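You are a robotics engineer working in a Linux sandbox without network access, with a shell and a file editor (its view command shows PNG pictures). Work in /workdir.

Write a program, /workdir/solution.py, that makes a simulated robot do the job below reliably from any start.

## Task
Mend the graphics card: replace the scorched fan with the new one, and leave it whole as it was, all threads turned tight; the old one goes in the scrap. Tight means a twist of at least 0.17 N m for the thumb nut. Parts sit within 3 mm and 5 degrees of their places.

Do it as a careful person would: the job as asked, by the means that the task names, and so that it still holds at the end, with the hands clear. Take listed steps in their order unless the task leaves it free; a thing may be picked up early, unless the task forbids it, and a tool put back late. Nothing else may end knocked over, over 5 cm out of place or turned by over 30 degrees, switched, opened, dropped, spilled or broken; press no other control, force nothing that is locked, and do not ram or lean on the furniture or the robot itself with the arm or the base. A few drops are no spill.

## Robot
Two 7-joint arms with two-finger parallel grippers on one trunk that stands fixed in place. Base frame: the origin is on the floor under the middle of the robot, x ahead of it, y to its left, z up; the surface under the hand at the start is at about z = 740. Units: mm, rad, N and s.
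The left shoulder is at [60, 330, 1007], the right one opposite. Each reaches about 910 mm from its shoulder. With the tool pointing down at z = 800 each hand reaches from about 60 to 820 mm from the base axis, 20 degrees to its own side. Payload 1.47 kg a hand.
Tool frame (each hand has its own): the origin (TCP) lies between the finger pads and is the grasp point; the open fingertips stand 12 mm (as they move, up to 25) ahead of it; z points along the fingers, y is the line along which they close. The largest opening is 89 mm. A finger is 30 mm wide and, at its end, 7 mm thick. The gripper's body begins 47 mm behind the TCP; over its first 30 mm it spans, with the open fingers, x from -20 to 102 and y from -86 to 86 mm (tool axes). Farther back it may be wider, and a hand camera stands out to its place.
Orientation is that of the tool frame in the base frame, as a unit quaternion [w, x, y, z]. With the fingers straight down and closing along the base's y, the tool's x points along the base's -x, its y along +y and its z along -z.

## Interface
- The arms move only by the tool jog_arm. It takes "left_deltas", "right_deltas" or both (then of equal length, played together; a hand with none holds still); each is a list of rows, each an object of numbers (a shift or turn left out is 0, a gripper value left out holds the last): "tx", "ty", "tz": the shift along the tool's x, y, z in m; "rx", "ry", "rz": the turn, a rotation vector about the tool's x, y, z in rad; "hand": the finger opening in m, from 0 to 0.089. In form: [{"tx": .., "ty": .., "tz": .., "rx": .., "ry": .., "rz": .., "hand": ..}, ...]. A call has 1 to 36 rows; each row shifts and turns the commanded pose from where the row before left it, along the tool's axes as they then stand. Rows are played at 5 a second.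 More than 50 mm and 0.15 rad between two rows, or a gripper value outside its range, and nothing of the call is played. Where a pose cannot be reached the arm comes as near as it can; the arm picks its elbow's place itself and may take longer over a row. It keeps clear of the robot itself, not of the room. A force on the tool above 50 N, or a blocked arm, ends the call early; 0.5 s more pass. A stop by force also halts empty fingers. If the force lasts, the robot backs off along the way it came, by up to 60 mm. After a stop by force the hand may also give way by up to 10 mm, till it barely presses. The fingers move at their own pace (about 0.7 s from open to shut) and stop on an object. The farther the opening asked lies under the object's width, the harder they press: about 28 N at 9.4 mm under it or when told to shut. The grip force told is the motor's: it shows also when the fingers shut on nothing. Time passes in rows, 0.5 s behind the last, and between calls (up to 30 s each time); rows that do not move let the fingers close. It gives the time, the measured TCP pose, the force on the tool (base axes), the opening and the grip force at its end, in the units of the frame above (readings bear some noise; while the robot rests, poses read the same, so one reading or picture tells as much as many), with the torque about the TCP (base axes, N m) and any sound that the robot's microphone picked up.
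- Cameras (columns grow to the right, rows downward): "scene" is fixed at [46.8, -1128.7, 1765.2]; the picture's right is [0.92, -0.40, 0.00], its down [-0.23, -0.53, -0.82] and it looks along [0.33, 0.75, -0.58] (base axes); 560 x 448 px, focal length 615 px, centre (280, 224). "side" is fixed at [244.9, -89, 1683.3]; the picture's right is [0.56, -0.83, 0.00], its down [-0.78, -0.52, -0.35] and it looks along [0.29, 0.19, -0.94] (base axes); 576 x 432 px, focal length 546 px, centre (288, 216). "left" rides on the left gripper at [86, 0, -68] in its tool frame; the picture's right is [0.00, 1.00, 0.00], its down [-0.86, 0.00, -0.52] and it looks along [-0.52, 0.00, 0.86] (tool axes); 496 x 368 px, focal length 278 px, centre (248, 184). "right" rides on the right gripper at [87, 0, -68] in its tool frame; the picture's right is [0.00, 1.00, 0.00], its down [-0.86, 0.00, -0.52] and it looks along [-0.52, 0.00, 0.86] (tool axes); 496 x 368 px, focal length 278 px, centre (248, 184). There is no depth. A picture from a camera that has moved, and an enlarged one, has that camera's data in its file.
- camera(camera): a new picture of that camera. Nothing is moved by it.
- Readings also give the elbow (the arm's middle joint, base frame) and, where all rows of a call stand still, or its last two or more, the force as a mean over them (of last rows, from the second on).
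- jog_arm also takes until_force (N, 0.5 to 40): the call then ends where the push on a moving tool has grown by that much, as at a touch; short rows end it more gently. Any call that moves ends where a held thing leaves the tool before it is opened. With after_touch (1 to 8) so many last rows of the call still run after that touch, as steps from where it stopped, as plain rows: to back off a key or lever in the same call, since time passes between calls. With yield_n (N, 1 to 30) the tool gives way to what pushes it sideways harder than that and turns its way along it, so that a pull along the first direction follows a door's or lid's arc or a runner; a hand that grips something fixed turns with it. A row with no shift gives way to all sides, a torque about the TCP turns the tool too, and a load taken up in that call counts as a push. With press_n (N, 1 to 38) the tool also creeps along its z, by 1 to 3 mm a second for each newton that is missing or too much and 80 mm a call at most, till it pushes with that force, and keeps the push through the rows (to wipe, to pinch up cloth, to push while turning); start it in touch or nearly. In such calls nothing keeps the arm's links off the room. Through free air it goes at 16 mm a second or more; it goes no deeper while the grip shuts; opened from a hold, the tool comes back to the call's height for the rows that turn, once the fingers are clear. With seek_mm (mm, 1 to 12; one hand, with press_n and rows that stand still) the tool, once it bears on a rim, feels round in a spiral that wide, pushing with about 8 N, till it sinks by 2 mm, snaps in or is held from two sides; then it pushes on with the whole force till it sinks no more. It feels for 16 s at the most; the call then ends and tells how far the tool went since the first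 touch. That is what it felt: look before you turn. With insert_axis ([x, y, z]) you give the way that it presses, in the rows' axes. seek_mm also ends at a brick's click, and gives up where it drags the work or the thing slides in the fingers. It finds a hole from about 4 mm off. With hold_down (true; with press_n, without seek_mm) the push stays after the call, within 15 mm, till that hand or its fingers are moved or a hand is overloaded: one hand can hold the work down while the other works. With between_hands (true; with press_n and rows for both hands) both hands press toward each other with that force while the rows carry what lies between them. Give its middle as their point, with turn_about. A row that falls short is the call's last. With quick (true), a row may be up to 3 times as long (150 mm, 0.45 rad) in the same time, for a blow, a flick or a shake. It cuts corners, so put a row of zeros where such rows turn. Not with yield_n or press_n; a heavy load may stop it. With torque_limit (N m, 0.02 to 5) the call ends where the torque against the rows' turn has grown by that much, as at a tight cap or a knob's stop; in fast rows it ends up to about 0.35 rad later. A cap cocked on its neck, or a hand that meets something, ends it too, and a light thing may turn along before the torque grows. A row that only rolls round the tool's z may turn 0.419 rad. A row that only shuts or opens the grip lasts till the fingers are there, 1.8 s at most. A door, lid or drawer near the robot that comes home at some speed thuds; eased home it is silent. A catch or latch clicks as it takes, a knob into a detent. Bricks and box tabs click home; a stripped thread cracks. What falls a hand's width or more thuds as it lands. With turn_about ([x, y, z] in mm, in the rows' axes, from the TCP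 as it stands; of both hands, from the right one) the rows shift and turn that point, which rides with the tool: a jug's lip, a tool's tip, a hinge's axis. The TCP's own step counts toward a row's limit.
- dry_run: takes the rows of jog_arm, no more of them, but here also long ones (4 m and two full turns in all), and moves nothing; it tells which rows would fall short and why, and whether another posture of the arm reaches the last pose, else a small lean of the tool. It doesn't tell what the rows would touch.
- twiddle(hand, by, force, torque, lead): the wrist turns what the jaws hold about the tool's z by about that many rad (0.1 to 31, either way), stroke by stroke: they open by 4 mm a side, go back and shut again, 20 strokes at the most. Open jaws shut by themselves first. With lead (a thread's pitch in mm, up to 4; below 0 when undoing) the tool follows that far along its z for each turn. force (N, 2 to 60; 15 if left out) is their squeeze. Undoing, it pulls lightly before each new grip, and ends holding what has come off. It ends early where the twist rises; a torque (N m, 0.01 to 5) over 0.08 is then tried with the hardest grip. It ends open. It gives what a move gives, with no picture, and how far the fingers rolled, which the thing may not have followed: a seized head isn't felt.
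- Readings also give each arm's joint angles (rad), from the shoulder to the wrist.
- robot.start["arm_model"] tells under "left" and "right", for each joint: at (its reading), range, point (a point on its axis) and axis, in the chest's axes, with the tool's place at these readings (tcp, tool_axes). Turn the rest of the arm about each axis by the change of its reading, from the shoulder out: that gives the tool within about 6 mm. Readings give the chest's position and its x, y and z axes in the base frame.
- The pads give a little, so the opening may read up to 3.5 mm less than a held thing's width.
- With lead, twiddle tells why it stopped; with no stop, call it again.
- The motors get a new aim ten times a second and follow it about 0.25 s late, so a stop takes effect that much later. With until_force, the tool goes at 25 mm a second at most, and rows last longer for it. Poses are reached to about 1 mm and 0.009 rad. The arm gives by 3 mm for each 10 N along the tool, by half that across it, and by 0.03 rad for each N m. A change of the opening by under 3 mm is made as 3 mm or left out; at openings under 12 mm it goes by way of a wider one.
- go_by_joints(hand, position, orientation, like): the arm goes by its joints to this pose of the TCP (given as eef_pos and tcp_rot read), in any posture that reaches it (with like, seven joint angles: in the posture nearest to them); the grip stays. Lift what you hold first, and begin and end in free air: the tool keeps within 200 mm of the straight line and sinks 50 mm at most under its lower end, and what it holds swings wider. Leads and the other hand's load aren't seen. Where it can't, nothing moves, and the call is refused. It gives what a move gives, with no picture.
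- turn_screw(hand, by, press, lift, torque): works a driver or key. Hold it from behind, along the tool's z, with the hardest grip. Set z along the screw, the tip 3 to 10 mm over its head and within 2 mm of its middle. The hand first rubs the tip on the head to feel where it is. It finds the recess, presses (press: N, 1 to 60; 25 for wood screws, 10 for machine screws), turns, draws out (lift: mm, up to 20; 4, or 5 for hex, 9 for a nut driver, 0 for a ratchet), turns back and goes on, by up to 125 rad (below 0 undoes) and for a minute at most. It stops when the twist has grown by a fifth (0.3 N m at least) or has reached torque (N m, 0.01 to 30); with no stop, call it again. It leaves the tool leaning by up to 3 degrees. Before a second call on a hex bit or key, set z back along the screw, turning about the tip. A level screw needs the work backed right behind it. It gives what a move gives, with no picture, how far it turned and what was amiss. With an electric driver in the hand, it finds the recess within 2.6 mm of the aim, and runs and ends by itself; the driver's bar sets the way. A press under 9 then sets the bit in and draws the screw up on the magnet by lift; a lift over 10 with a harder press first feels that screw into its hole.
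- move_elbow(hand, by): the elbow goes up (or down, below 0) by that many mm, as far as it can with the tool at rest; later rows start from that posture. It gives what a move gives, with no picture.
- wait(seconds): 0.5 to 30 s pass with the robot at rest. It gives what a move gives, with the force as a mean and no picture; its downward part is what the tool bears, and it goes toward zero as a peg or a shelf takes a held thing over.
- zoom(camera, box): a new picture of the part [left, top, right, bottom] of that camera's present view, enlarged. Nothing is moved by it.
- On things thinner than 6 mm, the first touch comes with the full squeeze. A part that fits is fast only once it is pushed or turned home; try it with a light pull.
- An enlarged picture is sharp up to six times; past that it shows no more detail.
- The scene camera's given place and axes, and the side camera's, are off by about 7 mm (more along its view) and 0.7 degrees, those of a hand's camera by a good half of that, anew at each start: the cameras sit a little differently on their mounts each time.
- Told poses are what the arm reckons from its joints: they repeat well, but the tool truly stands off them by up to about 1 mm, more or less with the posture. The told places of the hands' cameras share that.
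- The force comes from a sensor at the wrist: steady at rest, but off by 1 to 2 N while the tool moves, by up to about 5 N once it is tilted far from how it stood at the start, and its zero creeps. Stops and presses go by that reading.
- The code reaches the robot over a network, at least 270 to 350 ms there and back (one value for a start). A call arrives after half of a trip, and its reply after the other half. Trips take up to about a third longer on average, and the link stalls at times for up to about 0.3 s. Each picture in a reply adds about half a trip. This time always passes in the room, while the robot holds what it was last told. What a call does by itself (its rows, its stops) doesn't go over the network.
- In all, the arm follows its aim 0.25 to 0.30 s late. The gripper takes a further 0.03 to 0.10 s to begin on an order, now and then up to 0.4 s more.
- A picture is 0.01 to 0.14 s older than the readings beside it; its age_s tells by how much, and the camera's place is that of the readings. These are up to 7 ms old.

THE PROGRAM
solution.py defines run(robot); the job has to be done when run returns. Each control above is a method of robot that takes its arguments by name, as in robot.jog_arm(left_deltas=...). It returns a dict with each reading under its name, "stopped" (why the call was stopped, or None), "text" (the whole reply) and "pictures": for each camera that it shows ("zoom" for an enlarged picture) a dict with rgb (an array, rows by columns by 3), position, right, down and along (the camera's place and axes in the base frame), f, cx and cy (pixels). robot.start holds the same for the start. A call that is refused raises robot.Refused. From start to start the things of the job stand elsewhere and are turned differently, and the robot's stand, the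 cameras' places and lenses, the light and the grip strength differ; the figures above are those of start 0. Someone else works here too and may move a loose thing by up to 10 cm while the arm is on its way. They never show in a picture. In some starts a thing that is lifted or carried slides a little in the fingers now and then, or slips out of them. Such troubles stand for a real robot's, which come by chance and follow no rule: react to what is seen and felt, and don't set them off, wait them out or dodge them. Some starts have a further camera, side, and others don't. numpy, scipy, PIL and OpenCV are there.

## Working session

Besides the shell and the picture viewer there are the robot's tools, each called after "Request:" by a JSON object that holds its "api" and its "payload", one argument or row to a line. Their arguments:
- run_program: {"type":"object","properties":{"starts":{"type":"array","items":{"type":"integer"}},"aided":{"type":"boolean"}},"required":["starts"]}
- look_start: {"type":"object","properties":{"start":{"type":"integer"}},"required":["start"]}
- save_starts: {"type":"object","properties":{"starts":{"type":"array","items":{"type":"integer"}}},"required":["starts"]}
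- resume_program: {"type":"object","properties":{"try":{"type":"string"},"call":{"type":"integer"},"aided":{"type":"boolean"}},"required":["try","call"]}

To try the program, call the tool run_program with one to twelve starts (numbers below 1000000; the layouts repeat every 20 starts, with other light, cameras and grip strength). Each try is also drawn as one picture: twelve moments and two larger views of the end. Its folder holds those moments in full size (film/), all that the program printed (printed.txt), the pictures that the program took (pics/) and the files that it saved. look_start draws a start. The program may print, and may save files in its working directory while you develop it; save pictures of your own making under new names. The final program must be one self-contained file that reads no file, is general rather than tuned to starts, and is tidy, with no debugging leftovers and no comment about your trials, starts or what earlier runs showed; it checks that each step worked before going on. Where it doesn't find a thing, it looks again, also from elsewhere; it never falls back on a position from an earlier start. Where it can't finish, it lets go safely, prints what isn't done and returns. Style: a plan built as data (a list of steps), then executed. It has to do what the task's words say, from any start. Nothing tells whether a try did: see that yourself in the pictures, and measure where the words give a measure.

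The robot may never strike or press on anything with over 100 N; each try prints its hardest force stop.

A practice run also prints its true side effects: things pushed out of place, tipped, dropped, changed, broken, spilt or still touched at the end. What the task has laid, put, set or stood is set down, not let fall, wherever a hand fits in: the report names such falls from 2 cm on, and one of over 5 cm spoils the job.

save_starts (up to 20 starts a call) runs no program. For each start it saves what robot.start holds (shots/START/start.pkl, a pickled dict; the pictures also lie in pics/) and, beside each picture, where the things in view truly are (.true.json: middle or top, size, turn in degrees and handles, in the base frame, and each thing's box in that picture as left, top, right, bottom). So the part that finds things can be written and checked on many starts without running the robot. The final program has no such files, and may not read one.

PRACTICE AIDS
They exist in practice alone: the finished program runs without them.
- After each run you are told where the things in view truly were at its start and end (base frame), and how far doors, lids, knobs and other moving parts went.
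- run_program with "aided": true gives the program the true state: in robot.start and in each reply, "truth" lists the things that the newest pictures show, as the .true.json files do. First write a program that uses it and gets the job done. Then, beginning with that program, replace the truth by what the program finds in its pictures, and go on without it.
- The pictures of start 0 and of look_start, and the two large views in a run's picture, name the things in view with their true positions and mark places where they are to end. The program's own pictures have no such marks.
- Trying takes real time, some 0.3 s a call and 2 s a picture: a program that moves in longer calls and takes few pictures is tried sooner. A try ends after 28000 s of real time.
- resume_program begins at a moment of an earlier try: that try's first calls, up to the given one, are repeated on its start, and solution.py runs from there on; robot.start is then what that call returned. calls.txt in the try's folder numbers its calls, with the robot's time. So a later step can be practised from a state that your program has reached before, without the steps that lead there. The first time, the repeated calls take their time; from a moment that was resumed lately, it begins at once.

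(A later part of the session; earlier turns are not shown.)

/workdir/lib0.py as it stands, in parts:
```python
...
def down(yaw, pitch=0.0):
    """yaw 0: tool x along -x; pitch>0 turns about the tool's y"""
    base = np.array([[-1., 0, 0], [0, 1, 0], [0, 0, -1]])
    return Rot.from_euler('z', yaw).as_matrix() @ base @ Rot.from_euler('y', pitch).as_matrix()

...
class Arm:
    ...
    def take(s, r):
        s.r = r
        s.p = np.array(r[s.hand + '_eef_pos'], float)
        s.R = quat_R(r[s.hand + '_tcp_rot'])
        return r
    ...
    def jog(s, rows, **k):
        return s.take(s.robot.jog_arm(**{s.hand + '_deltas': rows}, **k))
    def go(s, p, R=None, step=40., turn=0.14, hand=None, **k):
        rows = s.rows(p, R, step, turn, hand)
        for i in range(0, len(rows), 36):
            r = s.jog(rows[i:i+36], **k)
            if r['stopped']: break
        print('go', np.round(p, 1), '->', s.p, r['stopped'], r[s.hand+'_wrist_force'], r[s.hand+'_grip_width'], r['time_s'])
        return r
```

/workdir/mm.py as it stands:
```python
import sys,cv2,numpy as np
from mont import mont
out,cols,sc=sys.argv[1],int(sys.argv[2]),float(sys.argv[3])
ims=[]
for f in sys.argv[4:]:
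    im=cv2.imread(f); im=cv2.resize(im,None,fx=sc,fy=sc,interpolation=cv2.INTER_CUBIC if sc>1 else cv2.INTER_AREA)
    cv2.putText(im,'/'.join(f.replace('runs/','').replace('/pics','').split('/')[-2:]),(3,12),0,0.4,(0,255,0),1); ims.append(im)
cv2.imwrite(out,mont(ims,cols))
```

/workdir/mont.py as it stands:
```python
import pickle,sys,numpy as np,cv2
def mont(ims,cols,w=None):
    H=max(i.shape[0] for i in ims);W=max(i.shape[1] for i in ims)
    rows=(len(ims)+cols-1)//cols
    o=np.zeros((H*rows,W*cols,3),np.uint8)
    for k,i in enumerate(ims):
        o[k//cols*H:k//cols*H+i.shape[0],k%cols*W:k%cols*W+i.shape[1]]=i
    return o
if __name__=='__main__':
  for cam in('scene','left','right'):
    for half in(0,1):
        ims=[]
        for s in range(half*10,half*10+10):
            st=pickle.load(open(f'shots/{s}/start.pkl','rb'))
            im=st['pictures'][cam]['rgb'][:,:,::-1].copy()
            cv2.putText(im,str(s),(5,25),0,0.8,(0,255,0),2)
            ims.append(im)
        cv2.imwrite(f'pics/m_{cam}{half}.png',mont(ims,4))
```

View /workdir/runs/003_start0/film.png

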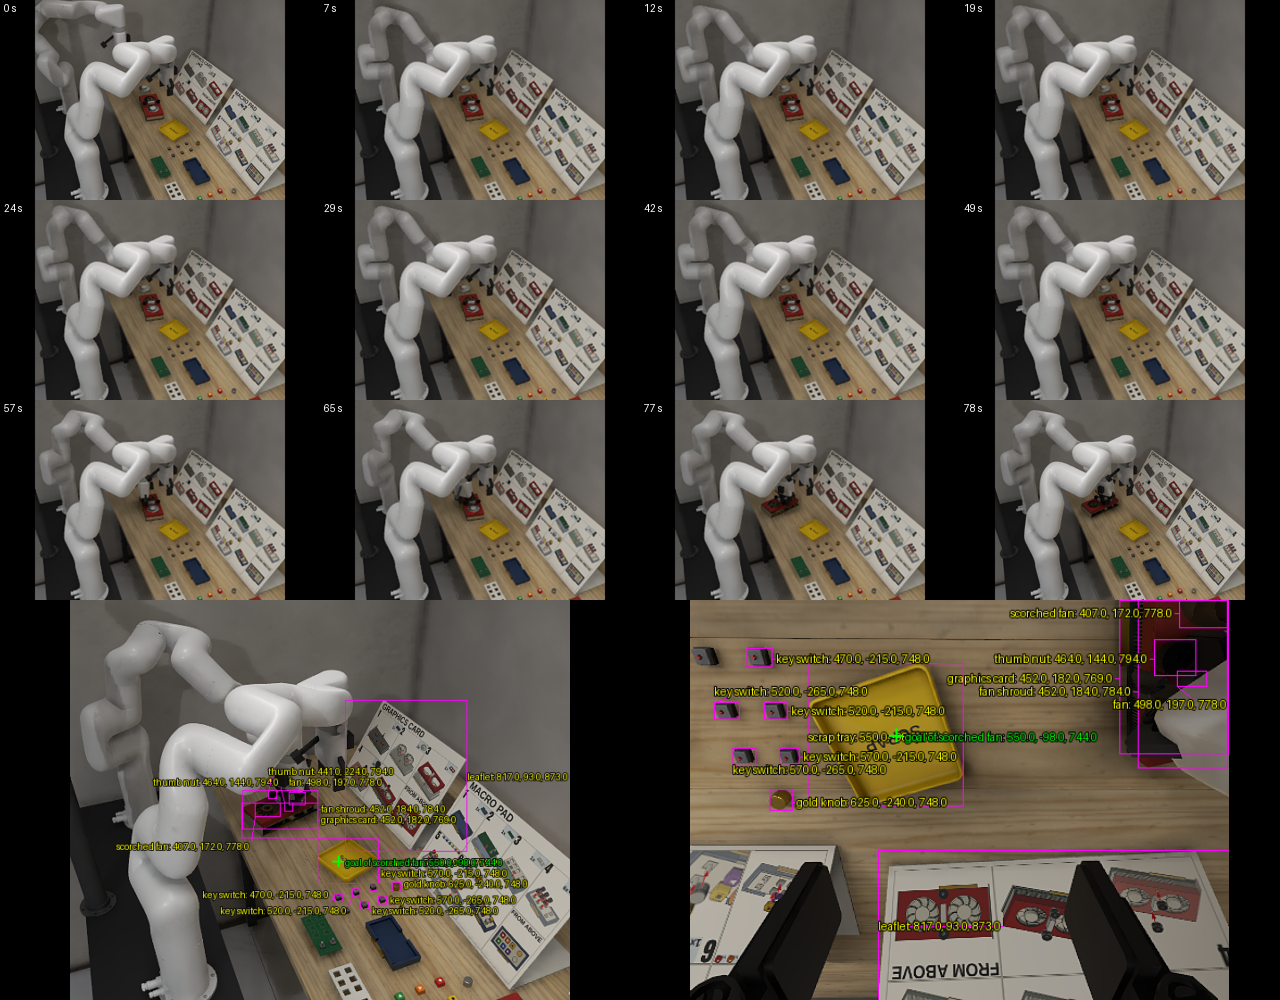

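```bash
cd /workdir; cat > kin.py <<'E'
import pickle,numpy as np,cv2
from scipy.spatial.transform import Rotation as Rot
np.set_printoptions(precision=3,suppress=True,linewidth=200)
def load(s): return pickle.load(open(f'shots/{s}/start.pkl','rb'))
def fk(m,q):
    R=np.eye(3);t=np.zeros(3);pts=[];axs=[]
    for a0,p,a,qi in zip(m['at'],m['point'],m['axis'],q):
        p=np.array(p);a=np.array(a);a=a/np.linalg.norm(a)
        pts.append(R@p+t);axs.append(R@a)
        Ri=Rot.from_rotvec(a*(qi-a0)).as_matrix()
        t=t+R@(p-Ri@p);R=R@Ri
    return R@np.array(m['tcp'])+t+[0,0,1007],R@np.array(m['tool_axes']).T,np.array(pts)+[0,0,1007],np.array(axs)
def back(pic,uv,z):
    d=pic['along']+pic['right']*(uv[0]-pic['cx'])/pic['f']+pic['down']*(uv[1]-pic['cy'])/pic['f']
    return pic['position']+d*(z-pic['position'][2])/d[2]
if __name__=='__main__':
    st=load(0);m=st['arm_model']['left']
    for q in ([0]*7,[0.309,-0.515,-0.077,2.218,-0.038,1.436,-2.894],[1.965,-0.11,-1.993,2.646,-0.271,0.454,-2.943],[-1.412,-0.642,1.414,2.538,-0.593,-0.562,-2.054],[1.079,0.229,-0.649,2.285,0.197,0.686,0.965]):
        p,R,pts,axs=fk(m,q);print(q,p,R.T.ravel());print(np.c_[pts,axs])
    print(fk(st['arm_model']['right'],[0]*7))
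    E={0:[(430,17),(330,360)],1:[(424,80),(344,360)],2:[(365,0),(298,360)],3:[(413,135),(345,360)],4:[(392,0),(318,350)],5:[(380,132),(322,360)],6:[(375,0),(307,360)],7:[(463,50),(355,360)],8:[(419,97),(330,360)],9:[(371,22),(305,355)]}
    for s,e in E.items():
        st=load(s);a,b=[back(st['pictures']['left'],uv,740) for uv in e]
        k=(b[1]-a[1])/(b[0]-a[0])
        print(s,a,b,'y at x=0',a[1]-k*a[0],np.degrees(k),st['left_joint angles'],st['left_elbow'])
E
python3 kin.py
```

```text
[0, 0, 0, 0, 0, 0, 0] [ -41.136  330.091 1889.336] [-1.  0.  0. -0. -1.  0.  0.  0.  1.]
[[  60.     330.    1007.       0.       0.      -1.   ]
 [  60.     330.    1007.       0.       1.       0.   ]
 [  60.024  329.982 1300.026   -0.      -0.      -1.   ]
 [ 112.462  329.962 1299.992    0.       1.      -0.   ]
 [  34.948  330.096 1642.545   -0.      -0.      -1.   ]
 [  34.948  330.096 1642.545    0.       1.      -0.   ]
 [ -41.074  330.075 1739.536   -0.      -0.      -1.   ]]
[0.309, -0.515, -0.077, 2.218, -0.038, 1.436, -2.894] [ 380.992  262.491 1072.281] [-1.    -0.001 -0.001 -0.001  1.    -0.001  0.001 -0.001 -1.   ]
[[  60.     330.    1007.       0.       0.      -1.   ]
 [  60.     330.    1007.       0.304    0.953    0.   ]
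 [ -77.475  373.868 1262.031    0.469   -0.15    -0.87 ]
 [ -32.892  363.848 1287.752    0.24     0.97    -0.038]
 [ 307.041  281.251 1318.964   -0.961    0.242    0.133]
 [ 307.041  281.251 1318.964    0.245    0.97    -0.   ]
 [ 380.872  262.56  1222.081   -0.001    0.001    1.   ]]
[1.965, -0.11, -1.993, 2.646, -0.271, 0.454, -2.943] [421.087 328.484 776.335] [-1.     0.015 -0.01   0.015  1.     0.018  0.01   0.018 -1.   ]
[[  60.     330.    1007.       0.       0.      -1.   ]
 [  60.     330.    1007.       0.923   -0.384    0.   ]
 [  72.329  359.685 1298.258   -0.042   -0.101   -0.994]
 [ 124.695  361.01  1295.869   -0.03     0.995   -0.1  ]
 [ 344.332  340.223 1022.595   -0.438    0.077    0.896]
 [ 344.332  340.223 1022.595    0.212    0.977    0.019]
 [ 419.62   325.806  926.104   -0.01    -0.018    1.   ]]
[-1.412, -0.642, 1.414, 2.538, -0.593, -0.562, -2.054] [599.631 219.123 999.586] [-0.454 -0.001 -0.891  0.003  1.    -0.003  0.891 -0.004 -0.454]
[[  60.     330.    1007.       0.       0.      -1.   ]
 [  60.     330.    1007.      -0.987    0.158    0.   ]
 [  32.274  156.761 1241.699    0.095    0.591   -0.801]
 [  84.456  155.049 1246.564   -0.029    0.806    0.591]
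 [ 363.981  287.388 1080.121   -0.643   -0.468    0.606]
 [ 363.981  287.388 1080.121    0.404    0.466    0.788]
 [ 466.209  219.701 1067.691   -0.891    0.004    0.454]]
[1.079, 0.229, -0.649, 2.285, 0.197, 0.686, 0.965] [472.743 141.948 818.52 ] [ 0.78   0.626  0.01   0.626 -0.78  -0.009  0.003  0.014 -1.   ]
[[  60.     330.    1007.       0.       0.      -1.   ]
 [  60.     330.    1007.       0.881    0.472    0.   ]
 [  91.406  271.336 1292.371   -0.107    0.2     -0.974]
 [ 138.542  250.426 1282.851    0.424    0.895    0.137]
 [ 399.186  160.28  1065.391   -0.609    0.17     0.775]
 [ 399.186  160.28  1065.391    0.285    0.958    0.014]
 [ 472.295  139.884  968.305   -0.003   -0.014    1.   ]]
(array([ -40.943, -330.077, 1889.292]), array([[-1.,  0.,  0.],
       [-0., -1.,  0.],
       [ 0.,  0.,  1.]]), array([[  60.   , -330.   , 1007.   ],
       [  60.   , -330.   , 1007.   ],
       [  59.965, -330.035, 1299.966],
       [ 112.536, -330.029, 1299.998],
       [  34.982, -329.994, 1642.488],
       [  34.982, -329.994, 1642.488],
       [ -40.977, -330.023, 1739.492]]), array([[ 0.,  0.,  1.],
       [ 0.,  1.,  0.],
       [ 0.,  0.,  1.],
       [-0.,  1., -0.],
       [-0.,  0.,  1.],
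       [-0.,  1., -0.],
       [ 0.,  0.,  1.]]))
0 [294.622 487.853 740.   ] [1097.434  487.776  740.   ] y at x=0 487.8816277896094 -0.00552829202357481 [0.309, -0.515, -0.077, 2.218, -0.038, 1.436, -2.894] [-33.0, 363.9, 1288.1]
1 [402.672 590.986 740.   ] [1158.715  614.612  740.   ] y at x=0 578.4029074879116 1.7904349156689925 [-1.063, -0.644, 0.728, 2.091, 0.41, 1.562, 2.695] [19.9, 187.1, 1265.0]
2 [399.918 489.866 740.   ] [1126.287  485.661  740.   ] y at x=0 492.1811037571907 -0.33170829682567654 [-1.527, -0.478, 1.216, 1.977, 0.457, 1.365, 2.69] [104.0, 209.0, 1275.9]
3 [448.346 488.318 740.   ] [1060.688  500.219  740.   ] y at x=0 479.60490498458273 1.113533021594211 [0.332, -0.482, -0.075, 2.255, -0.037, 1.367, -2.869] [-23.0, 363.0, 1290.9]
4 [355.459 496.519 740.   ] [1129.688  506.315  740.   ] y at x=0 492.0217437579323 0.7249434261124639 [-0.997, -0.435, 0.815, 2.004, 0.314, 1.452, 2.873] [42.8, 233.0, 1287.9]
5 [440.804 487.698 740.   ] [1125.306  489.286  740.   ] y at x=0 486.6745140497701 0.1329872396961907 [-0.805, -0.752, 0.627, 2.164, 0.414, 1.621, 2.845] [-35.0, 187.0, 1249.9]
6 [365.858 492.968 740.   ] [1034.077  499.523  740.   ] y at x=0 489.378750592429 0.5620453006321701 [-1.086, -0.37, 0.878, 2.175, 0.3, 1.223, 2.794] [61.2, 245.0, 1292.1]
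7 [390.197 537.895 740.   ] [1054.464  549.108  740.   ] y at x=0 531.3085747594268 0.9671324916065452 [0.908, -0.419, -0.695, 2.197, -0.276, 1.285, -2.805] [36.0, 416.0, 1291.0]
8 [398.592 490.471 740.   ] [1097.582  474.563  740.   ] y at x=0 499.54190227143965 -1.3039541415948346 [0.353, -0.483, -0.093, 2.211, -0.044, 1.412, -2.864] [-23.0, 365.1, 1291.0]
9 [345.515 495.251 740.   ] [1133.337  495.468  740.   ] y at x=0 495.1556340597007 0.015803720698219434 [-0.848, -0.499, 0.628, 2.082, 0.286, 1.477, 2.836] [14.7, 233.0, 1285.1]
```

```bash
cd /workdir; cat >> lib0.py <<'E'

from scipy.optimize import least_squares

def fk(m, q):
    R = np.eye(3); t = np.zeros(3); pts = []; axs = []
    for a0, p, a, qi in zip(m['at'], m['point'], m['axis'], q):
        p = np.array(p); a = np.array(a) / np.linalg.norm(a)
        pts.append(R @ p + t); axs.append(R @ a)
        Ri = Rot.from_rotvec(a * (qi - a0)).as_matrix()
        t = t + R @ (p - Ri @ p); R = R @ Ri
    up = np.array([0, 0, 1007.])
    return R @ np.array(m['tcp']) + t + up, R @ np.array(m['tool_axes']).T, np.array(pts) + up, np.array(axs)

def ik(m, p, R, lean, q0):
    lo, hi = np.array(m['range']).T
    def res(q):
        pp, RR, pts, axs = fk(m, q)
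        return np.r_[pp - p, 200 * Rot.from_matrix(R.T @ RR).as_rotvec(), 20 * (axs[3][2] - lean), 0.1 * (q - q0)]
    s = least_squares(res, np.clip(q0, lo + .06, hi - .06), bounds=(lo + .05, hi - .05))
    return s.x, np.linalg.norm(s.fun[:6])

def brief(r, hand='left'):
    return ' | '.join(l.replace(hand + '_', '') for l in r['text'].split('\n') if not l.startswith(('right' if hand=='left' else 'left','chest','hardest','stops so')) and 'joints allow' not in l)

def truth(r, names):
    return [(t['name'], t['centre'], t['yaw'], t['tilt']) for t in r['truth'] if t['name'] in names]
E
cat > t.py <<'E'
from lib0 import *
from kin import load
m=load(0)['arm_model']['left']
for p in ([400,200,1000],[380,190,800],[420,330,765],[500,420,765],[600,380,765],[720,385,765],[506,137,900],[506,137,812],[750,128,812],[738,122,812],[783,117,770],[550,-98,775],[690,-120,775]):
    q,e=ik(m,np.array(p,float),down(math.pi),0.35,np.array([0.9,0.4,-0.6,2,0.2,0.8,0]))
    pp,RR,pts,axs=fk(m,q)
    print(p,q,round(e,1),pts[3],(pts[3]+130*axs[3])[1].round(),pts[5])
E
python3 t.py
```

```text
[400, 200, 1000] [-0.529 -0.541  0.746  2.304  0.375  1.274  0.027] 0.0 [ -23.873  239.68  1277.933] 360.0 [ 323.931  202.092 1246.787]
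[380, 190, 800] [-0.958 -0.361  1.446  2.643  0.624  0.642 -0.045] 0.0 [  46.704  220.517 1283.466] 329.0 [ 303.976  186.675 1046.787]
[420, 330, 765] [ 1.382  0.374 -1.278  2.604  0.736  0.548 -0.534] 0.0 [ 132.051  220.33  1274.16 ] 341.0 [ 354.458  291.368 1011.787]
[500, 420, 765] [ 0.692  0.476 -0.87   2.291  0.637  0.63  -0.658] 0.0 [ 212.043  255.934 1251.931] 377.0 [ 439.727  373.585 1011.787]
[600, 380, 765] [ 0.484  0.641 -0.625  1.92   0.538  0.753 -0.45 ] 0.0 [ 259.608  259.608 1216.276] 381.0 [ 531.459  346.972 1011.787]
[720, 385, 765] [ 0.208  0.957 -0.442  1.275  0.429  1.002 -0.3  ] 0.0 [ 325.755  296.866 1136.891] 418.0 [ 647.28   362.607 1011.787]
[506, 137, 900] [ 1.58   0.376 -1.263  2.07   0.43   0.997  0.094] 0.0 [ 108.84   207.107 1273.656] 322.0 [ 430.247  144.238 1146.787]
[506, 137, 812] [ 1.291  0.457 -0.916  2.145  0.523  0.777  0.038] 0.0 [ 143.508  189.643 1255.838] 300.0 [ 429.961  139.979 1058.787]
[750, 128, 812] [ 0.404  1.22  -0.382  0.608  0.367  1.353  0.184] 0.0 [ 336.061  233.238 1061.982] 351.0 [ 675.192  141.965 1058.787]
[738, 122, 812] [ 0.464  1.122 -0.399  0.801  0.375  1.272  0.167] 0.0 [ 323.94   220.725 1090.606] 338.0 [ 662.972  134.727 1058.787]
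[783, 117, 770] [ 0.35   1.4   -0.328  0.395  0.335  1.297  0.222] 18.4 [ 344.916  243.876 1007.975] 362.0 [ 680.992  141.915 1010.743]
[550, -98, 775] [ 1.039  0.901 -0.463  1.354  0.433  0.986  0.489] 0.0 [ 211.487  118.769 1152.012] 209.0 [ 482.822  -62.254 1021.787]
[690, -120, 775] [ 0.68   1.398 -0.306  0.395  0.315  1.246  0.559] 31.5 [ 301.014  155.337 1008.054] 256.0 [ 585.231  -50.973 1010.771]
```

```bash
cd /workdir; cat >> lib0.py <<'E'

def Rq(R):
    x, y, z, w = Rot.from_matrix(R).as_quat()
    return [float(w), float(x), float(y), float(z)]

def goj(A, p, R, lean=0.35, q0=(1.0, 0.45, -0.7, 2, 0.4, 0.8, 0)):
    q, e = ik(A.robot.start['arm_model'][A.hand], np.array(p, float), R, lean, np.array(q0))
    r = A.take(A.robot.go_by_joints(hand=A.hand, position=[float(v) for v in p], orientation=Rq(R), like=[float(v) for v in q]))
    print('goj', np.round(q, 2), round(e, 1), brief(r, A.hand))
    return r
E
cat lib0.py > solution.py; cat >> solution.py <<'E'

def run(robot):
    L = Arm(robot, 'left'); Rr = Arm(robot, 'right')
    Rr.go([380, -280, 1000])
    goj(L, [480, 230, 1000], down(math.pi))
    r = L.go([420, 300, 790], down(math.pi)); print(brief(r))
    for w in (89, 60, 45, 32, 24, 12, 0):
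        L.jog([{'hand': w/1000}]*3)
        L.go([420, 300, 770], down(math.pi))
        r = L.jog([{'tz': 0.001}]*28, until_force=2)
        print(w, brief(r))
        L.go([420, 300, 790], down(math.pi))
    L.go([420, 300, 880], down(math.pi), hand=32)
    yaw = math.radians(170)
    r = L.go([466.4, 143.2, 880], down(yaw)); print(brief(r))
    robot.camera(camera='left')
    L.go([466.4, 143.2, 835], down(yaw-0.45))
    robot.camera(camera='left')
    L.go([466.4, 143.2, 815], down(yaw-0.45), step=10, until_force=4)
    robot.camera(camera='left')
    r = L.jog([{'hand': 0}]*3); print(brief(r))
    for i in range(8):
        r = L.jog([{'rz': -0.1125}]); print(brief(r))
    r = robot.camera(camera='left')
    print(truth(r, ('thumb nut', 'graphics card')))
E
```

```text
(no output)
```

Request:
{"api": "run_program", "payload": {
  "starts": [0],
  "aided": true
}}

```text
start 0: the program ran to its end; ended at 78 s after 48 calls; force stops 0; side effects: gpu nut0 is still touched; picture: runs/004_start0/film.png
truly, at the start (base frame, mm): graphics card middle [506.0, 137.0, 769.0], turned -100.0 degrees; fan shroud middle [508.0, 136.0, 784.0], turned -100.0 degrees; fan middle [545.0, 372.0, 750.0], turned 153.0 degrees; fan middle [499.0, 89.0, 778.0], turned -100.0 degrees; thumb nut middle [466.0, 143.0, 794.0], turned -100.0 degrees; thumb nut middle [549.0, 128.0, 794.0], turned -100.0 degrees; scorched fan middle [516.0, 182.0, 778.0], turned -100.0 degrees; scrap top [550.0, -98.0, 744.0], turned 108.0 degrees; scrap tray middle [550.0, -98.0, 750.0], turned -72.0 degrees; key switch middle [520.0, -215.0, 748.0], turned -90.0 degrees; key switch middle [570.0, -215.0, 748.0], turned -90.0 degrees; key switch middle [470.0, -215.0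, 748.0], turned -90.0 degrees; gold knob middle [625.0, -240.0, 748.0], turned -90.0 degrees; key switch middle [520.0, -265.0, 748.0], turned -90.0 degrees; key switch middle [570.0, -265.0, 748.0], turned -90.0 degrees; key switch middle [470.0, -265.0, 748.0], turned -90.0 degrees
truly, at the end (base frame, mm): graphics card middle [506.0, 137.0, 769.0], turned -100.0 degrees; fan shroud middle [507.0, 136.0, 784.0], turned -100.0 degrees; fan middle [545.0, 372.0, 750.0], turned 153.0 degrees; fan middle [499.0, 89.0, 778.0], turned -100.0 degrees; thumb nut middle [466.0, 143.0, 794.0], turned -50.0 degrees; thumb nut middle [549.0, 128.0, 794.0], turned -100.0 degrees; scorched fan middle [516.0, 182.0, 778.0], turned -100.0 degrees; scrap top [550.0, -98.0, 744.0], turned 108.0 degrees; keypad circuit board middle [380.0, -315.0, 763.0], turned -90.0 degrees; scrap tray middle [550.0, -98.0, 750.0], turned -72.0 degrees; key switch middle [470.0, -265.0, 748.0], turned -90.0 degrees; key switch middle [470.0, -215.0, 748.0], turned -90.0 degrees; key switch middle [520.0, -265.0, 748.0], turned -90.0 degrees; key switch middle [520.0, -215.0, 748.0], turned -90.0 degrees; macro pad case middle [523.0, -400.0, 750.0], turned -90.0 degrees; key switch middle [570.0, -265.0, 748.0], turned -90.0 degrees
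 [117.1, 211.0, 1273.9]
time_s: 69.6 | eef_pos: [466.6, 142.4, 815.1] | tcp_rot: [0.001, 0.967, -0.255, 0.001] | wrist_force: [0.0, 1.0, 0.2] | ft_torque: [0.0, -0.09, -0.09] | grip_width: 22.4 | finger_force: 27.8 | joint angles: [-1.646, -0.361, 2.07, 2.295, 0.49, 0.726, -0.442] | elbow: [115.0, 207.1, 1271.9]
time_s: 70.7 | eef_pos: [466.6, 142.5, 815.1] | tcp_rot: [0.001, 0.979, -0.202, 0.002] | wrist_force: [-1.5, 0.7, 1.4] | ft_torque: [-0.03, -0.05, -0.03] | grip_width: 22.4 | finger_force: 27.1 | joint angles: [-1.642, -0.361, 2.068, 2.297, 0.49, 0.724, -0.332] | elbow: [114.9, 205.9, 1272.0]
time_s: 71.8 | eef_pos: [466.6, 142.6, 815.1] | tcp_rot: [0.001, 0.989, -0.146, 0.002] | wrist_force: [0.0, 0.5, 0.4] | ft_torque: [0.01, -0.07, -0.03] | grip_width: 22.4 | finger_force: 27.6 | joint angles: [-1.62, -0.379, 2.044, 2.295, 0.515, 0.731, -0.236] | elbow: [113.2, 201.9, 1270.2]
time_s: 72.9 | eef_pos: [466.6, 142.6, 815.1] | tcp_rot: [0.001, 0.996, -0.091, 0.002] | wrist_force: [-0.7, -0.4, 0.8] | ft_torque: [0.1, -0.13, -0.03] | grip_width: 22.4 | finger_force: 28.1 | joint angles: [-1.599, -0.394, 2.021, 2.292, 0.539, 0.742, -0.143] | elbow: [111.0, 197.1, 1269.0]
time_s: 74.0 | eef_pos: [466.7, 142.8, 815.1] | tcp_rot: [0.002, 0.999, -0.033, 0.002] | wrist_force: [-0.2, 0.1, 0.1] | ft_torque: [-0.05, -0.03, -0.03] | grip_width: 22.4 | finger_force: 27.6 | joint angles: [-1.58, -0.412, 2.0, 2.29, 0.567, 0.75, -0.045] | elbow: [109.1, 192.9, 1266.9]
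time_s: 75.1 | eef_pos: [466.6, 142.8, 815.1] | tcp_rot: [0.002, 1.0, 0.024, 0.002] | wrist_force: [1.2, 2.7, 0.1] | ft_torque: [-0.17, 0.01, 0.01] | grip_width: 22.4 | finger_force: 28.0 | joint angles: [-1.56, -0.431, 1.977, 2.288, 0.593, 0.761, 0.051] | elbow: [106.8, 188.1, 1263.9]
time_s: 76.2 | eef_pos: [466.8, 142.6, 815.1] | tcp_rot: [0.002, 0.997, 0.081, 0.001] | wrist_force: [1.2, 2.2, 0.2] | ft_torque: [-0.05, 0.04, -0.01] | grip_width: 22.4 | finger_force: 28.5 | joint angles: [-1.541, -0.45, 1.957, 2.286, 0.621, 0.773, 0.143] | elbow: [103.9, 183.0, 1261.8]
time_s: 77.3 | eef_pos: [466.8, 142.7, 815.1] | tcp_rot: [0.001, 0.991, 0.136, 0.001] | wrist_force: [-0.6, 3.6, 3.2] | ft_torque: [-0.06, 0.0, 0.0] | grip_width: 22.4 | finger_force: 27.8 | joint angles: [-1.538, -0.456, 1.951, 2.285, 0.627, 0.775, 0.25] | elbow: [103.7, 181.8, 1260.9]
[('graphics card', [506.0, 137.0, 769.0], -100.0, 0), ('thumb nut', [466.0, 143.0, 794.0], -50.0, 0), ('thumb nut', [549.0, 128.0, 794.0], -100.0, 0)]
```

```bash
cd /workdir; grep -v '^go \[420' runs/004_start0/printed.txt | cut -c1-330 | head -20; P=runs/004_start0/pics; ls $P | tail -8; python3 mm.py pics/a.png 2 1.3 $(ls $P/*_left.png | tail -4)
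```

```text
go [ 380 -280 1000] -> [ 379.4 -280.3 1000.3] None [0.3, 0.0, -0.1] 88.9 3.1
goj [-1.05 -0.4   1.13  2.09  0.38  1.25 -0.08] 0.0 time_s: 7.4 | eef_pos: [479.8, 229.9, 1000.2] | tcp_rot: [0.0, 1.0, 0.002, -0.003] | wrist_force: [-0.4, 0.0, -0.1] | ft_torque: [0.0, -0.06, -0.01] | grip_width: 88.9 | finger_force: 0.1 | joint angles: [-1.004, -0.356, 1.101, 2.087, 0.335, 1.244, -0.04] | elbow: [57.0, 238.2,
time_s: 9.7 | eef_pos: [421.6, 300.0, 789.1] | tcp_rot: [0.001, 1.0, -0.004, 0.003] | wrist_force: [-0.2, 0.0, 0.1] | ft_torque: [0.02, -0.03, 0.0] | grip_width: 88.9 | finger_force: 0.1 | joint angles: [-1.281, 0.03, 1.354, 2.637, -0.058, 0.492, 0.117] | elbow: [115.1, 335.2, 1300.2]
89 time_s: 15.5 | eef_pos: [422.0, 304.9, 771.0] | tcp_rot: [-0.01, 1.0, -0.002, 0.003] | wrist_force: [-0.2, 0.0, 0.2] | ft_torque: [0.0, -0.02, 0.01] | grip_width: 88.9 | finger_force: 0.0 | joint angles: [-1.009, 0.14, 1.038, 2.634, -0.33, 0.452, 0.318] | elbow: [134.0, 363.1, 1293.0] | the left forearm leant on something, up
60 time_s: 22.8 | eef_pos: [420.7, 300.6, 762.5] | tcp_rot: [-0.01, 1.0, -0.003, 0.005] | wrist_force: [0.2, 0.3, -0.2] | ft_torque: [-0.06, 0.0, 0.0] | grip_width: 59.8 | finger_force: 0.0 | joint angles: [-0.963, 0.19, 0.983, 2.632, -0.431, 0.429, 0.4] | elbow: [144.0, 373.9, 1289.1] | the left forearm leant on something, up t
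45 time_s: 30.0 | eef_pos: [420.8, 299.7, 764.1] | tcp_rot: [-0.007, 1.0, -0.004, 0.004] | wrist_force: [-0.6, -0.6, 0.4] | ft_torque: [0.0, 0.01, -0.02] | grip_width: 45.1 | finger_force: 0.3 | joint angles: [-0.991, 0.187, 1.014, 2.632, -0.417, 0.435, 0.387] | elbow: [142.0, 374.0, 1290.2] | the left forearm leant on something
32 time_s: 37.0 | eef_pos: [421.0, 301.0, 765.0] | tcp_rot: [-0.004, 1.0, -0.003, 0.004] | wrist_force: [-2.9, -0.5, 7.6] | ft_torque: [-0.26, 0.23, -0.08] | grip_width: 31.8 | finger_force: 0.5 | joint angles: [-1.007, 0.178, 1.028, 2.635, -0.393, 0.435, 0.368] | elbow: [140.1, 372.2, 1291.0] | the left forearm leant on somethi
24 time_s: 44.0 | eef_pos: [421.7, 301.2, 768.8] | tcp_rot: [-0.011, 1.0, -0.004, 0.003] | wrist_force: [-0.3, 0.4, 0.2] | ft_torque: [-0.05, -0.05, 0.0] | grip_width: 24.1 | finger_force: 0.1 | joint angles: [-0.965, 0.148, 1.004, 2.632, -0.349, 0.449, 0.342] | elbow: [137.0, 363.0, 1293.0] | the left forearm leant on something
12 time_s: 50.3 | eef_pos: [420.3, 299.2, 765.3] | tcp_rot: [0.0, 1.0, -0.001, -0.001] | wrist_force: [-0.1, -0.1, 0.3] | ft_torque: [0.04, 0.0, 0.0] | grip_width: 11.9 | finger_force: 0.2 | joint angles: [-0.984, 0.173, 1.012, 2.632, -0.349, 0.442, 0.339] | elbow: [140.1, 370.0, 1290.8] | stopped in row 7 (left hand): the force
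0 time_s: 57.4 | eef_pos: [422.0, 298.8, 765.2] | tcp_rot: [-0.005, 1.0, -0.004, 0.005] | wrist_force: [-0.5, -0.1, 0.0] | ft_torque: [0.01, -0.08, 0.0] | grip_width: 0.0 | finger_force: 23.0 | joint angles: [-0.998, 0.185, 1.023, 2.63, -0.405, 0.438, 0.379] | elbow: [142.0, 374.2, 1290.0] | the left forearm leant on something, 
go [466.4 143.2 880. ] -> [466.7 144.5 880.2] None [0.2, 0.4, 0.3] 31.8 61.9
time_s: 61.9 | eef_pos: [466.7, 144.5, 880.2] | tcp_rot: [-0.003, 0.996, -0.086, -0.001] | wrist_force: [0.2, 0.4, 0.3] | ft_torque: [-0.07, 0.0, -0.02] | grip_width: 31.8 | finger_force: 0.1 | joint angles: [-1.363, -0.216, 1.763, 2.248, 0.272, 0.874, 0.054] | elbow: [96.0, 248.1, 1291.2]
go [466.4 143.2 835. ] -> [465.9 143.5 834.9] None [-0.4, -0.4, 0.4] 31.8 64.1
go [466.4 143.2 815. ] -> [466.5 142.3 814.9] None [-0.2, 0.3, 0.2] 31.8 66.3
time_s: 68.5 | eef_pos: [466.5, 142.4, 815.1] | tcp_rot: [0.001, 0.951, -0.308, 0.001] | wrist_force: [-0.2, 0.2, 0.3] | mean force: [-0.19, 0.33, 0.48] | ft_torque: [0.01, -0.08, 0.07] | grip_width: 22.8 | finger_force: 27.9 | joint angles: [-1.667, -0.347, 2.094, 2.297, 0.468, 0.719, -0.534] | elbow: [117.1, 211.0, 1273.9]
time_s: 69.6 | eef_pos: [466.6, 142.4, 815.1] | tcp_rot: [0.001, 0.967, -0.255, 0.001] | wrist_force: [0.0, 1.0, 0.2] | ft_torque: [0.0, -0.09, -0.09] | grip_width: 22.4 | finger_force: 27.8 | joint angles: [-1.646, -0.361, 2.07, 2.295, 0.49, 0.726, -0.442] | elbow: [115.0, 207.1, 1271.9]
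time_s: 70.7 | eef_pos: [466.6, 142.5, 815.1] | tcp_rot: [0.001, 0.979, -0.202, 0.002] | wrist_force: [-1.5, 0.7, 1.4] | ft_torque: [-0.03, -0.05, -0.03] | grip_width: 22.4 | finger_force: 27.1 | joint angles: [-1.642, -0.361, 2.068, 2.297, 0.49, 0.724, -0.332] | elbow: [114.9, 205.9, 1272.0]
time_s: 71.8 | eef_pos: [466.6, 142.6, 815.1] | tcp_rot: [0.001, 0.989, -0.146, 0.002] | wrist_force: [0.0, 0.5, 0.4] | ft_torque: [0.01, -0.07, -0.03] | grip_width: 22.4 | finger_force: 27.6 | joint angles: [-1.62, -0.379, 2.044, 2.295, 0.515, 0.731, -0.236] | elbow: [113.2, 201.9, 1270.2]
time_s: 72.9 | eef_pos: [466.6, 142.6, 815.1] | tcp_rot: [0.001, 0.996, -0.091, 0.002] | wrist_force: [-0.7, -0.4, 0.8] | ft_torque: [0.1, -0.13, -0.03] | grip_width: 22.4 | finger_force: 28.1 | joint angles: [-1.599, -0.394, 2.021, 2.292, 0.539, 0.742, -0.143] | elbow: [111.0, 197.1, 1269.0]
time_s: 74.0 | eef_pos: [466.7, 142.8, 815.1] | tcp_rot: [0.002, 0.999, -0.033, 0.002] | wrist_force: [-0.2, 0.1, 0.1] | ft_torque: [-0.05, -0.03, -0.03] | grip_width: 22.4 | finger_force: 27.6 | joint angles: [-1.58, -0.412, 2.0, 2.29, 0.567, 0.75, -0.045] | elbow: [109.1, 192.9, 1266.9]
043_left.json
043_left.png
046_left.json
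046_left.png
048_left.json
048_left.png
060_left.json
060_left.png
```

View /workdir/pics/a.png

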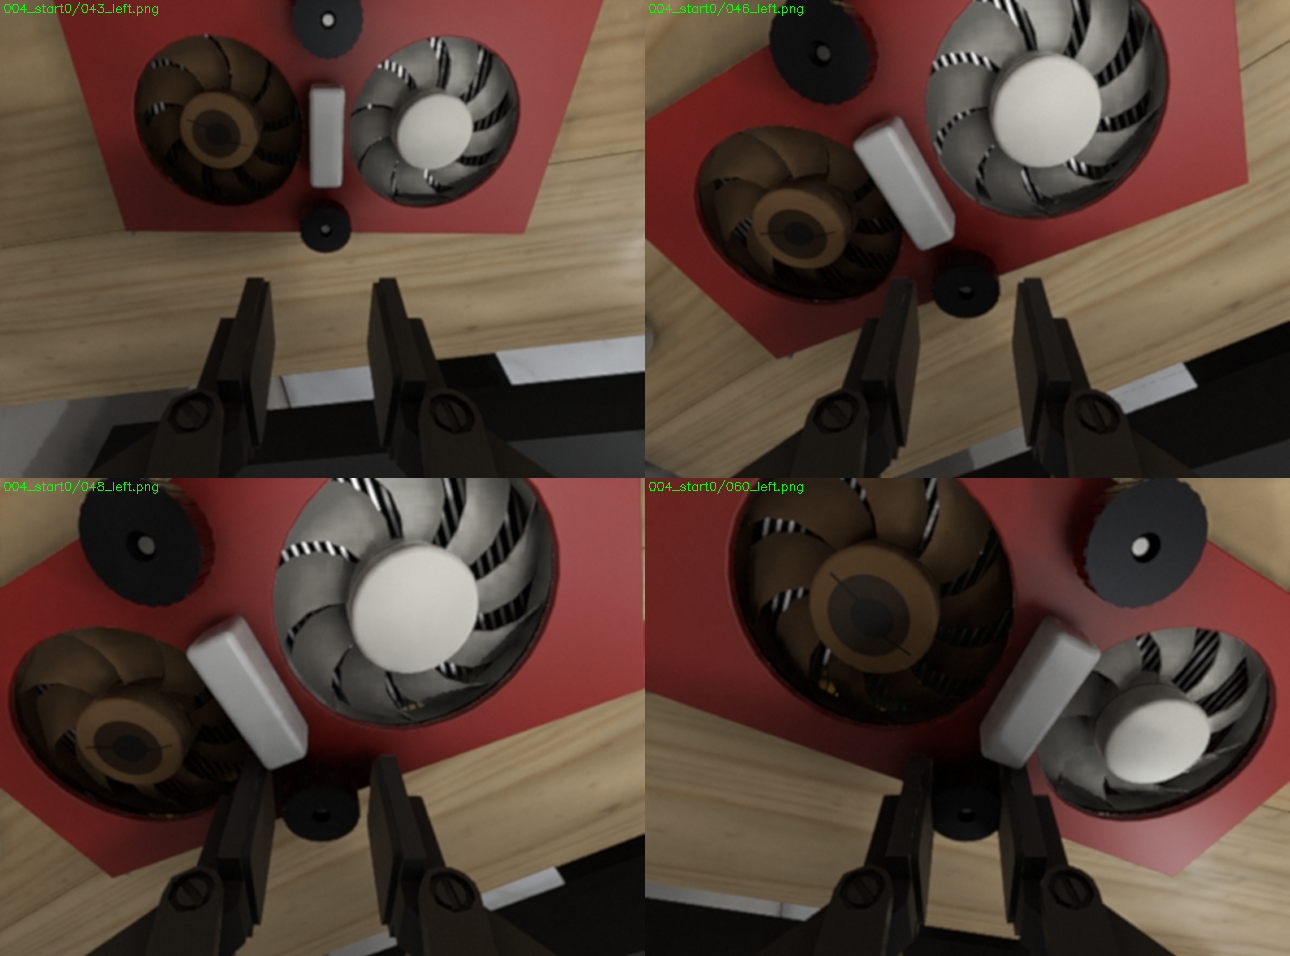

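```bash
cd /workdir; cat lib0.py > solution.py; cat >> solution.py <<'E'

def run(robot):
    L = Arm(robot, 'left'); Rr = Arm(robot, 'right')
    Rr.go([380, -280, 1000])
    yaw = math.radians(170)
    goj(L, [466.4, 143.2, 880], down(yaw), 0.4, (1.4, 0.45, -1.0, 2.2, 0.4, 0.8, 0))
    L.jog([{'hand': 0.031}]*3)
    L.go([466.4, 143.2, 835], down(yaw-0.45))
    L.go([466.4, 143.2, 835], down(yaw-0.45))
    L.go([466.4, 143.2, 815], down(yaw-0.45), step=10, until_force=4)
    for i in range(40):
        r = L.jog([{'hand': 0}] + [{'rz': -0.3}]*3 + [{}]*1)
        a = brief(r)
        r = L.jog([{'tz': -0.001}, {}, {}]); b = r['left_wrist_force'], r['left_eef_pos']
        r = L.jog([{'tz': 0.001}, {'hand': 0.031}] + [{'rz': 0.3}]*3)
        print(i, a[:170], b)
        if i % 4 == 3:
            r = robot.camera(camera='left')
            t = truth(r, ('thumb nut', 'graphics card'))
            print(t)
E
```

```text
(no output)
```

Request:
{"api": "run_program", "payload": {
  "starts": [0],
  "aided": true
}}

```text
start 0: the program ran to its end; ended at 268 s after 136 calls; force stops 0; side effects: none; picture: runs/005_start0/film.png
truly, at the start (base frame, mm): graphics card middle [506.0, 137.0, 769.0], turned -100.0 degrees; fan shroud middle [508.0, 136.0, 784.0], turned -100.0 degrees; fan middle [545.0, 372.0, 750.0], turned 153.0 degrees; fan middle [499.0, 89.0, 778.0], turned -100.0 degrees; thumb nut middle [466.0, 143.0, 794.0], turned -100.0 degrees; thumb nut middle [549.0, 128.0, 794.0], turned -100.0 degrees; scorched fan middle [516.0, 182.0, 778.0], turned -100.0 degrees; scrap top [550.0, -98.0, 744.0], turned 108.0 degrees; scrap tray middle [550.0, -98.0, 750.0], turned -72.0 degrees; key switch middle [520.0, -215.0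, 748.0], turned -90.0 degrees; key switch middle [570.0, -215.0, 748.0], turned -90.0 degrees; key switch middle [470.0, -215.0, 748.0], turned -90.0 degrees; gold knob middle [625.0, -240.0, 748.0], turned -90.0 degrees; key switch middle [520.0, -265.0, 748.0], turned -90.0 degrees; key switch middle [570.0, -265.0, 748.0], turned -90.0 degrees; key switch middle [470.0, -265.0, 748.0], turned -90.0 degrees
truly, at the end (base frame, mm): graphics card middle [505.0, 138.0, 769.0], turned -99.0 degrees; fan shroud middle [507.0, 137.0, 784.0], turned -99.0 degrees; fan middle [545.0, 372.0, 750.0], turned 153.0 degrees; fan middle [500.0, 91.0, 778.0], turned -99.0 degrees; thumb nut middle [465.0, 144.0, 798.0], turned 48.0 degrees; thumb nut middle [548.0, 131.0, 794.0], turned -99.0 degrees; scorched fan middle [514.0, 184.0, 778.0], turned -99.0 degrees; scrap top [550.0, -98.0, 744.0], turned 108.0 degrees; keypad circuit board middle [380.0, -315.0, 763.0], turned -90.0 degrees; scrap tray middle [550.0, -98.0, 750.0], turned -72.0 degrees; key switch middle [470.0, -265.0, 748.0], turned -90.0 degrees; key switch middle [470.0, -215.0, 748.0], turned -90.0 degrees; key switch middle [520.0, -265.0, 748.0], turned -90.0 degrees; key switch middle [520.0, -215.0, 748.0], turned -90.0 degrees; macro pad case middle [523.0, -400.0, 750.0], turned -90.0 degrees; key switch middle [570.0, -265.0, 748.0], turned -90.0 degrees
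6, 0.9, 0.6] | ft_torque: [-0.01, 0.03, 0.01] | grip_width: 22.4 | fi ([0.3, 0.0, -2.5], [466.2, 143.6, 815.4])
31 time_s: 212.0 | eef_pos: [466.2, 143.9, 815.7] | tcp_rot: [0.001, 0.99, 0.14, 0.0] | wrist_force: [-0.3, 1.1, 0.6] | ft_torque: [0.0, 0.02, 0.02] | grip_width: 22.4 | fin ([1.6, 1.8, 0.6], [465.8, 143.5, 815.8])
[('graphics card', [505.0, 138.0, 769.0], -99.0, 0), ('thumb nut', [465.0, 143.0, 797.0], -4.0, 0), ('thumb nut', [548.0, 130.0, 794.0], -99.0, 0)]
32 time_s: 218.3 | eef_pos: [465.9, 143.7, 815.3] | tcp_rot: [0.0, 0.99, 0.138, 0.002] | wrist_force: [-2.6, 0.9, 1.6] | ft_torque: [-0.04, 0.02, 0.02] | grip_width: 23.1 |  ([-2.2, 1.0, 0.7], [466.1, 143.6, 815.3])
33 time_s: 224.0 | eef_pos: [466.4, 143.6, 815.3] | tcp_rot: [0.001, 0.99, 0.139, 0.001] | wrist_force: [-0.2, 1.2, 0.7] | ft_torque: [0.0, 0.05, 0.02] | grip_width: 23.4 |  ([1.1, 2.3, 0.9], [466.0, 143.3, 815.3])
34 time_s: 229.9 | eef_pos: [466.0, 143.8, 815.4] | tcp_rot: [0.001, 0.99, 0.139, 0.001] | wrist_force: [-0.3, 0.5, 0.8] | ft_torque: [-0.03, 0.08, 0.0] | grip_width: 24.1 | ([1.5, -0.1, -2.3], [465.9, 143.9, 815.4])
35 time_s: 237.1 | eef_pos: [466.4, 144.1, 816.0] | tcp_rot: [0.0, 0.99, 0.14, 0.001] | wrist_force: [-0.5, 2.1, 3.3] | ft_torque: [0.08, 0.06, -0.02] | grip_width: 23.4 | f ([1.0, 2.3, 0.8], [466.4, 144.1, 816.1])
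[('graphics card', [505.0, 138.0, 769.0], -99.0, 0), ('thumb nut', [465.0, 144.0, 798.0], -160.0, 0), ('thumb nut', [548.0, 131.0, 794.0], -99.0, 0)]
36 time_s: 243.5 | eef_pos: [466.2, 143.9, 815.5] | tcp_rot: [-0.001, 0.99, 0.139, 0.001] | wrist_force: [-2.0, 2.7, 2.1] | ft_torque: [0.01, 0.01, -0.02] | grip_width: 23.1 ([1.0, -0.2, -2.2], [466.1, 143.8, 815.6])
37 time_s: 250.8 | eef_pos: [466.2, 144.1, 815.5] | tcp_rot: [0.0, 0.99, 0.14, 0.0] | wrist_force: [-0.6, 0.7, 0.7] | ft_torque: [0.01, 0.01, 0.01] | grip_width: 22.4 | fing ([-2.1, 1.2, 0.1], [466.4, 143.9, 815.5])
38 time_s: 256.6 | eef_pos: [466.4, 143.9, 815.5] | tcp_rot: [-0.001, 0.99, 0.14, 0.003] | wrist_force: [-1.1, 0.7, 0.8] | ft_torque: [-0.03, 0.0, 0.03] | grip_width: 22.4 | ([1.4, 0.1, -2.2], [466.2, 144.0, 815.6])
39 time_s: 263.8 | eef_pos: [466.0, 143.8, 816.6] | tcp_rot: [0.0, 0.99, 0.138, 0.003] | wrist_force: [-1.2, 0.9, 3.4] | ft_torque: [-0.01, 0.04, 0.0] | grip_width: 23.1 | f ([0.2, 0.3, 0.7], [466.0, 143.8, 816.6])
[('graphics card', [505.0, 138.0, 769.0], -99.0, 0), ('thumb nut', [465.0, 144.0, 798.0], 48.0, 0), ('thumb nut', [548.0, 131.0, 794.0], -99.0, 0)]
```

```bash
cd /workdir; grep "graphics" runs/005_start0/printed.txt | cut -c55-110; grep -v graphics runs/005_start0/printed.txt | sed -e 's/tcp_rot[^|]*|//' -e 's/ft_torque[^|]*|//' | cut -c1-190 | sed -n '5,36p' | awk 'NR%2==1'
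```

```text
('thumb nut', [466.0, 144.0, 794.0], 85.0, 0), ('thumb n
('thumb nut', [466.0, 143.0, 795.0], -95.0, 0), ('thumb 
('thumb nut', [466.0, 143.0, 795.0], 85.0, 0), ('thumb n
('thumb nut', [467.0, 144.0, 796.0], -95.0, 0), ('thumb 
('thumb nut', [466.0, 144.0, 796.0], 109.0, 0), ('thumb 
('thumb nut', [465.0, 144.0, 796.0], -49.0, 0), ('thumb 
('thumb nut', [465.0, 144.0, 797.0], 156.0, 0), ('thumb 
'thumb nut', [465.0, 143.0, 797.0], -4.0, 0), ('thumb nu
'thumb nut', [465.0, 144.0, 798.0], -160.0, 0), ('thumb 
'thumb nut', [465.0, 144.0, 798.0], 48.0, 0), ('thumb nu
go [466.4 143.2 815. ] -> [466.1 143.8 815.3] None [-0.3, 0.1, 0.0] 30.8 13.2
1 time_s: 20.9 | eef_pos: [466.1, 143.3, 815.6] |  wrist_force: [-2.9, 1.1, 0.5] |  grip_width: 22.4 | fing ([0.5, -0.3, -2.1], [465.9, 143.2, 815.7])
3 time_s: 35.4 | eef_pos: [465.8, 143.1, 815.6] |  wrist_force: [-2.8, 0.9, 0.7] |  grip_width: 22.4  ([0.3, 0.0, -2.3], [465.8, 143.1, 815.6])
5 time_s: 49.0 | eef_pos: [466.0, 143.1, 815.4] |  wrist_force: [-3.0, 0.9, 0.8] |  grip_width: 22.4 | fin ([-1.1, -1.9, -2.7], [466.1, 143.6, 815.3])
7 time_s: 60.2 | eef_pos: [465.9, 143.1, 815.6] |  wrist_force: [-2.6, 1.4, 0.0] |  grip_width: 22.4 | fin ([0.2, 0.7, 0.0], [465.9, 143.1, 815.6])
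9 time_s: 72.4 | eef_pos: [466.1, 143.4, 815.5] |  wrist_force: [-3.1, 1.3, 0.8] |  grip_width: 22.4 | fin ([0.8, 0.1, -3.1], [465.9, 143.5, 815.5])
11 time_s: 85.3 | eef_pos: [465.8, 143.2, 815.7] |  wrist_force: [-3.8, 1.9, 1.9] |  grip_width: 22.4 | f ([-3.1, 1.0, 0.6], [465.8, 143.2, 815.7])
13 time_s: 98.7 | eef_pos: [465.9, 143.4, 816.8] |  wrist_force: [-2.0, 0.5, 3.5] |  grip_width: 22.4 | fi ([-0.3, 0.1, 0.2], [465.9, 143.5, 816.8])
15 time_s: 110.3 | eef_pos: [466.1, 143.2, 815.9] |  wrist_force: [-0.9, 0.4, 0.4] |  grip_width: 22.4 | f ([-0.6, -2.2, 0.3], [466.1, 143.4, 816.0])
17 time_s: 124.0 | eef_pos: [466.1, 143.8, 815.4] |  wrist_force: [-1.8, 1.0, 0.4] |  grip_width: 23.4  ([0.1, 0.6, -2.9], [466.1, 143.9, 815.4])
19 time_s: 135.5 | eef_pos: [466.3, 144.0, 816.0] |  wrist_force: [-0.9, 1.2, 0.3] |  grip_width: 24.1 |  ([-0.8, 0.9, 0.1], [466.4, 144.0, 816.0])
21 time_s: 149.1 | eef_pos: [466.2, 144.0, 815.4] |  wrist_force: [-0.9, 1.1, 0.2] |  grip_width: 22.4 | f ([0.4, 0.4, -3.0], [466.2, 144.0, 815.4])
23 time_s: 160.7 | eef_pos: [466.0, 144.0, 815.0] |  wrist_force: [-0.8, 0.6, 0.5] |  grip_width: 22.4 |  ([-1.4, 0.8, -1.2], [466.1, 144.0, 815.2])
25 time_s: 174.2 | eef_pos: [466.2, 143.8, 815.7] |  wrist_force: [-0.3, 0.7, 0.3] |  grip_width: 23.4 |  ([1.2, -0.2, -2.5], [465.8, 144.0, 815.7])
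27 time_s: 187.1 | eef_pos: [466.2, 143.7, 815.9] |  wrist_force: [-2.5, 1.2, 1.3] |  grip_width: 24.1 | fi ([-2.5, 1.2, 1.4], [466.2, 143.7, 815.9])
29 time_s: 199.0 | eef_pos: [466.2, 144.1, 815.4] |  wrist_force: [-0.8, 1.0, 0.4] |  grip_width: 22.4 |  ([-0.4, 0.9, -1.4], [465.5, 143.6, 815.5])
```

```bash
cd /workdir; cat lib0.py > solution.py; cat >> solution.py <<'E'

def run(robot):
    L = Arm(robot, 'left')
    L.jog([{'tz': -0.003}])
    for i in range(30):
        r = L.jog([{'hand': 0}] + [{'rz': -0.3}]*3 + [{}]*1)
        r = L.jog([{'tz': -0.0015}, {}, {}, {}]); b = r['left_wrist_force'], r['left_eef_pos'], r['left_grip_width']
        print(i, b)
        if r['left_wrist_force'][2] > -1.0:
            r = L.jog([{'tz': -0.0015}, {}, {}, {}]); b = r['left_wrist_force'], r['left_eef_pos']
            print('  more', b)
            if r['left_wrist_force'][2] > -1.0:
                r = robot.camera(camera='left'); print(truth(r, ('thumb nut', 'graphics card')))
                L.jog([{'tz': -0.002}]*15)
                r = robot.camera(camera='left'); print(truth(r, ('thumb nut', 'graphics card')))
                return
            L.jog([{'tz': 0.0015}])
        r = L.jog([{'tz': 0.0014}, {'hand': 0.031}] + [{'rz': 0.3}]*3)
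        if i % 5 == 4:
            r = robot.camera(camera='left')
            print(truth(r, ('thumb nut', 'graphics card')))
E
```

```text
(no output)
```

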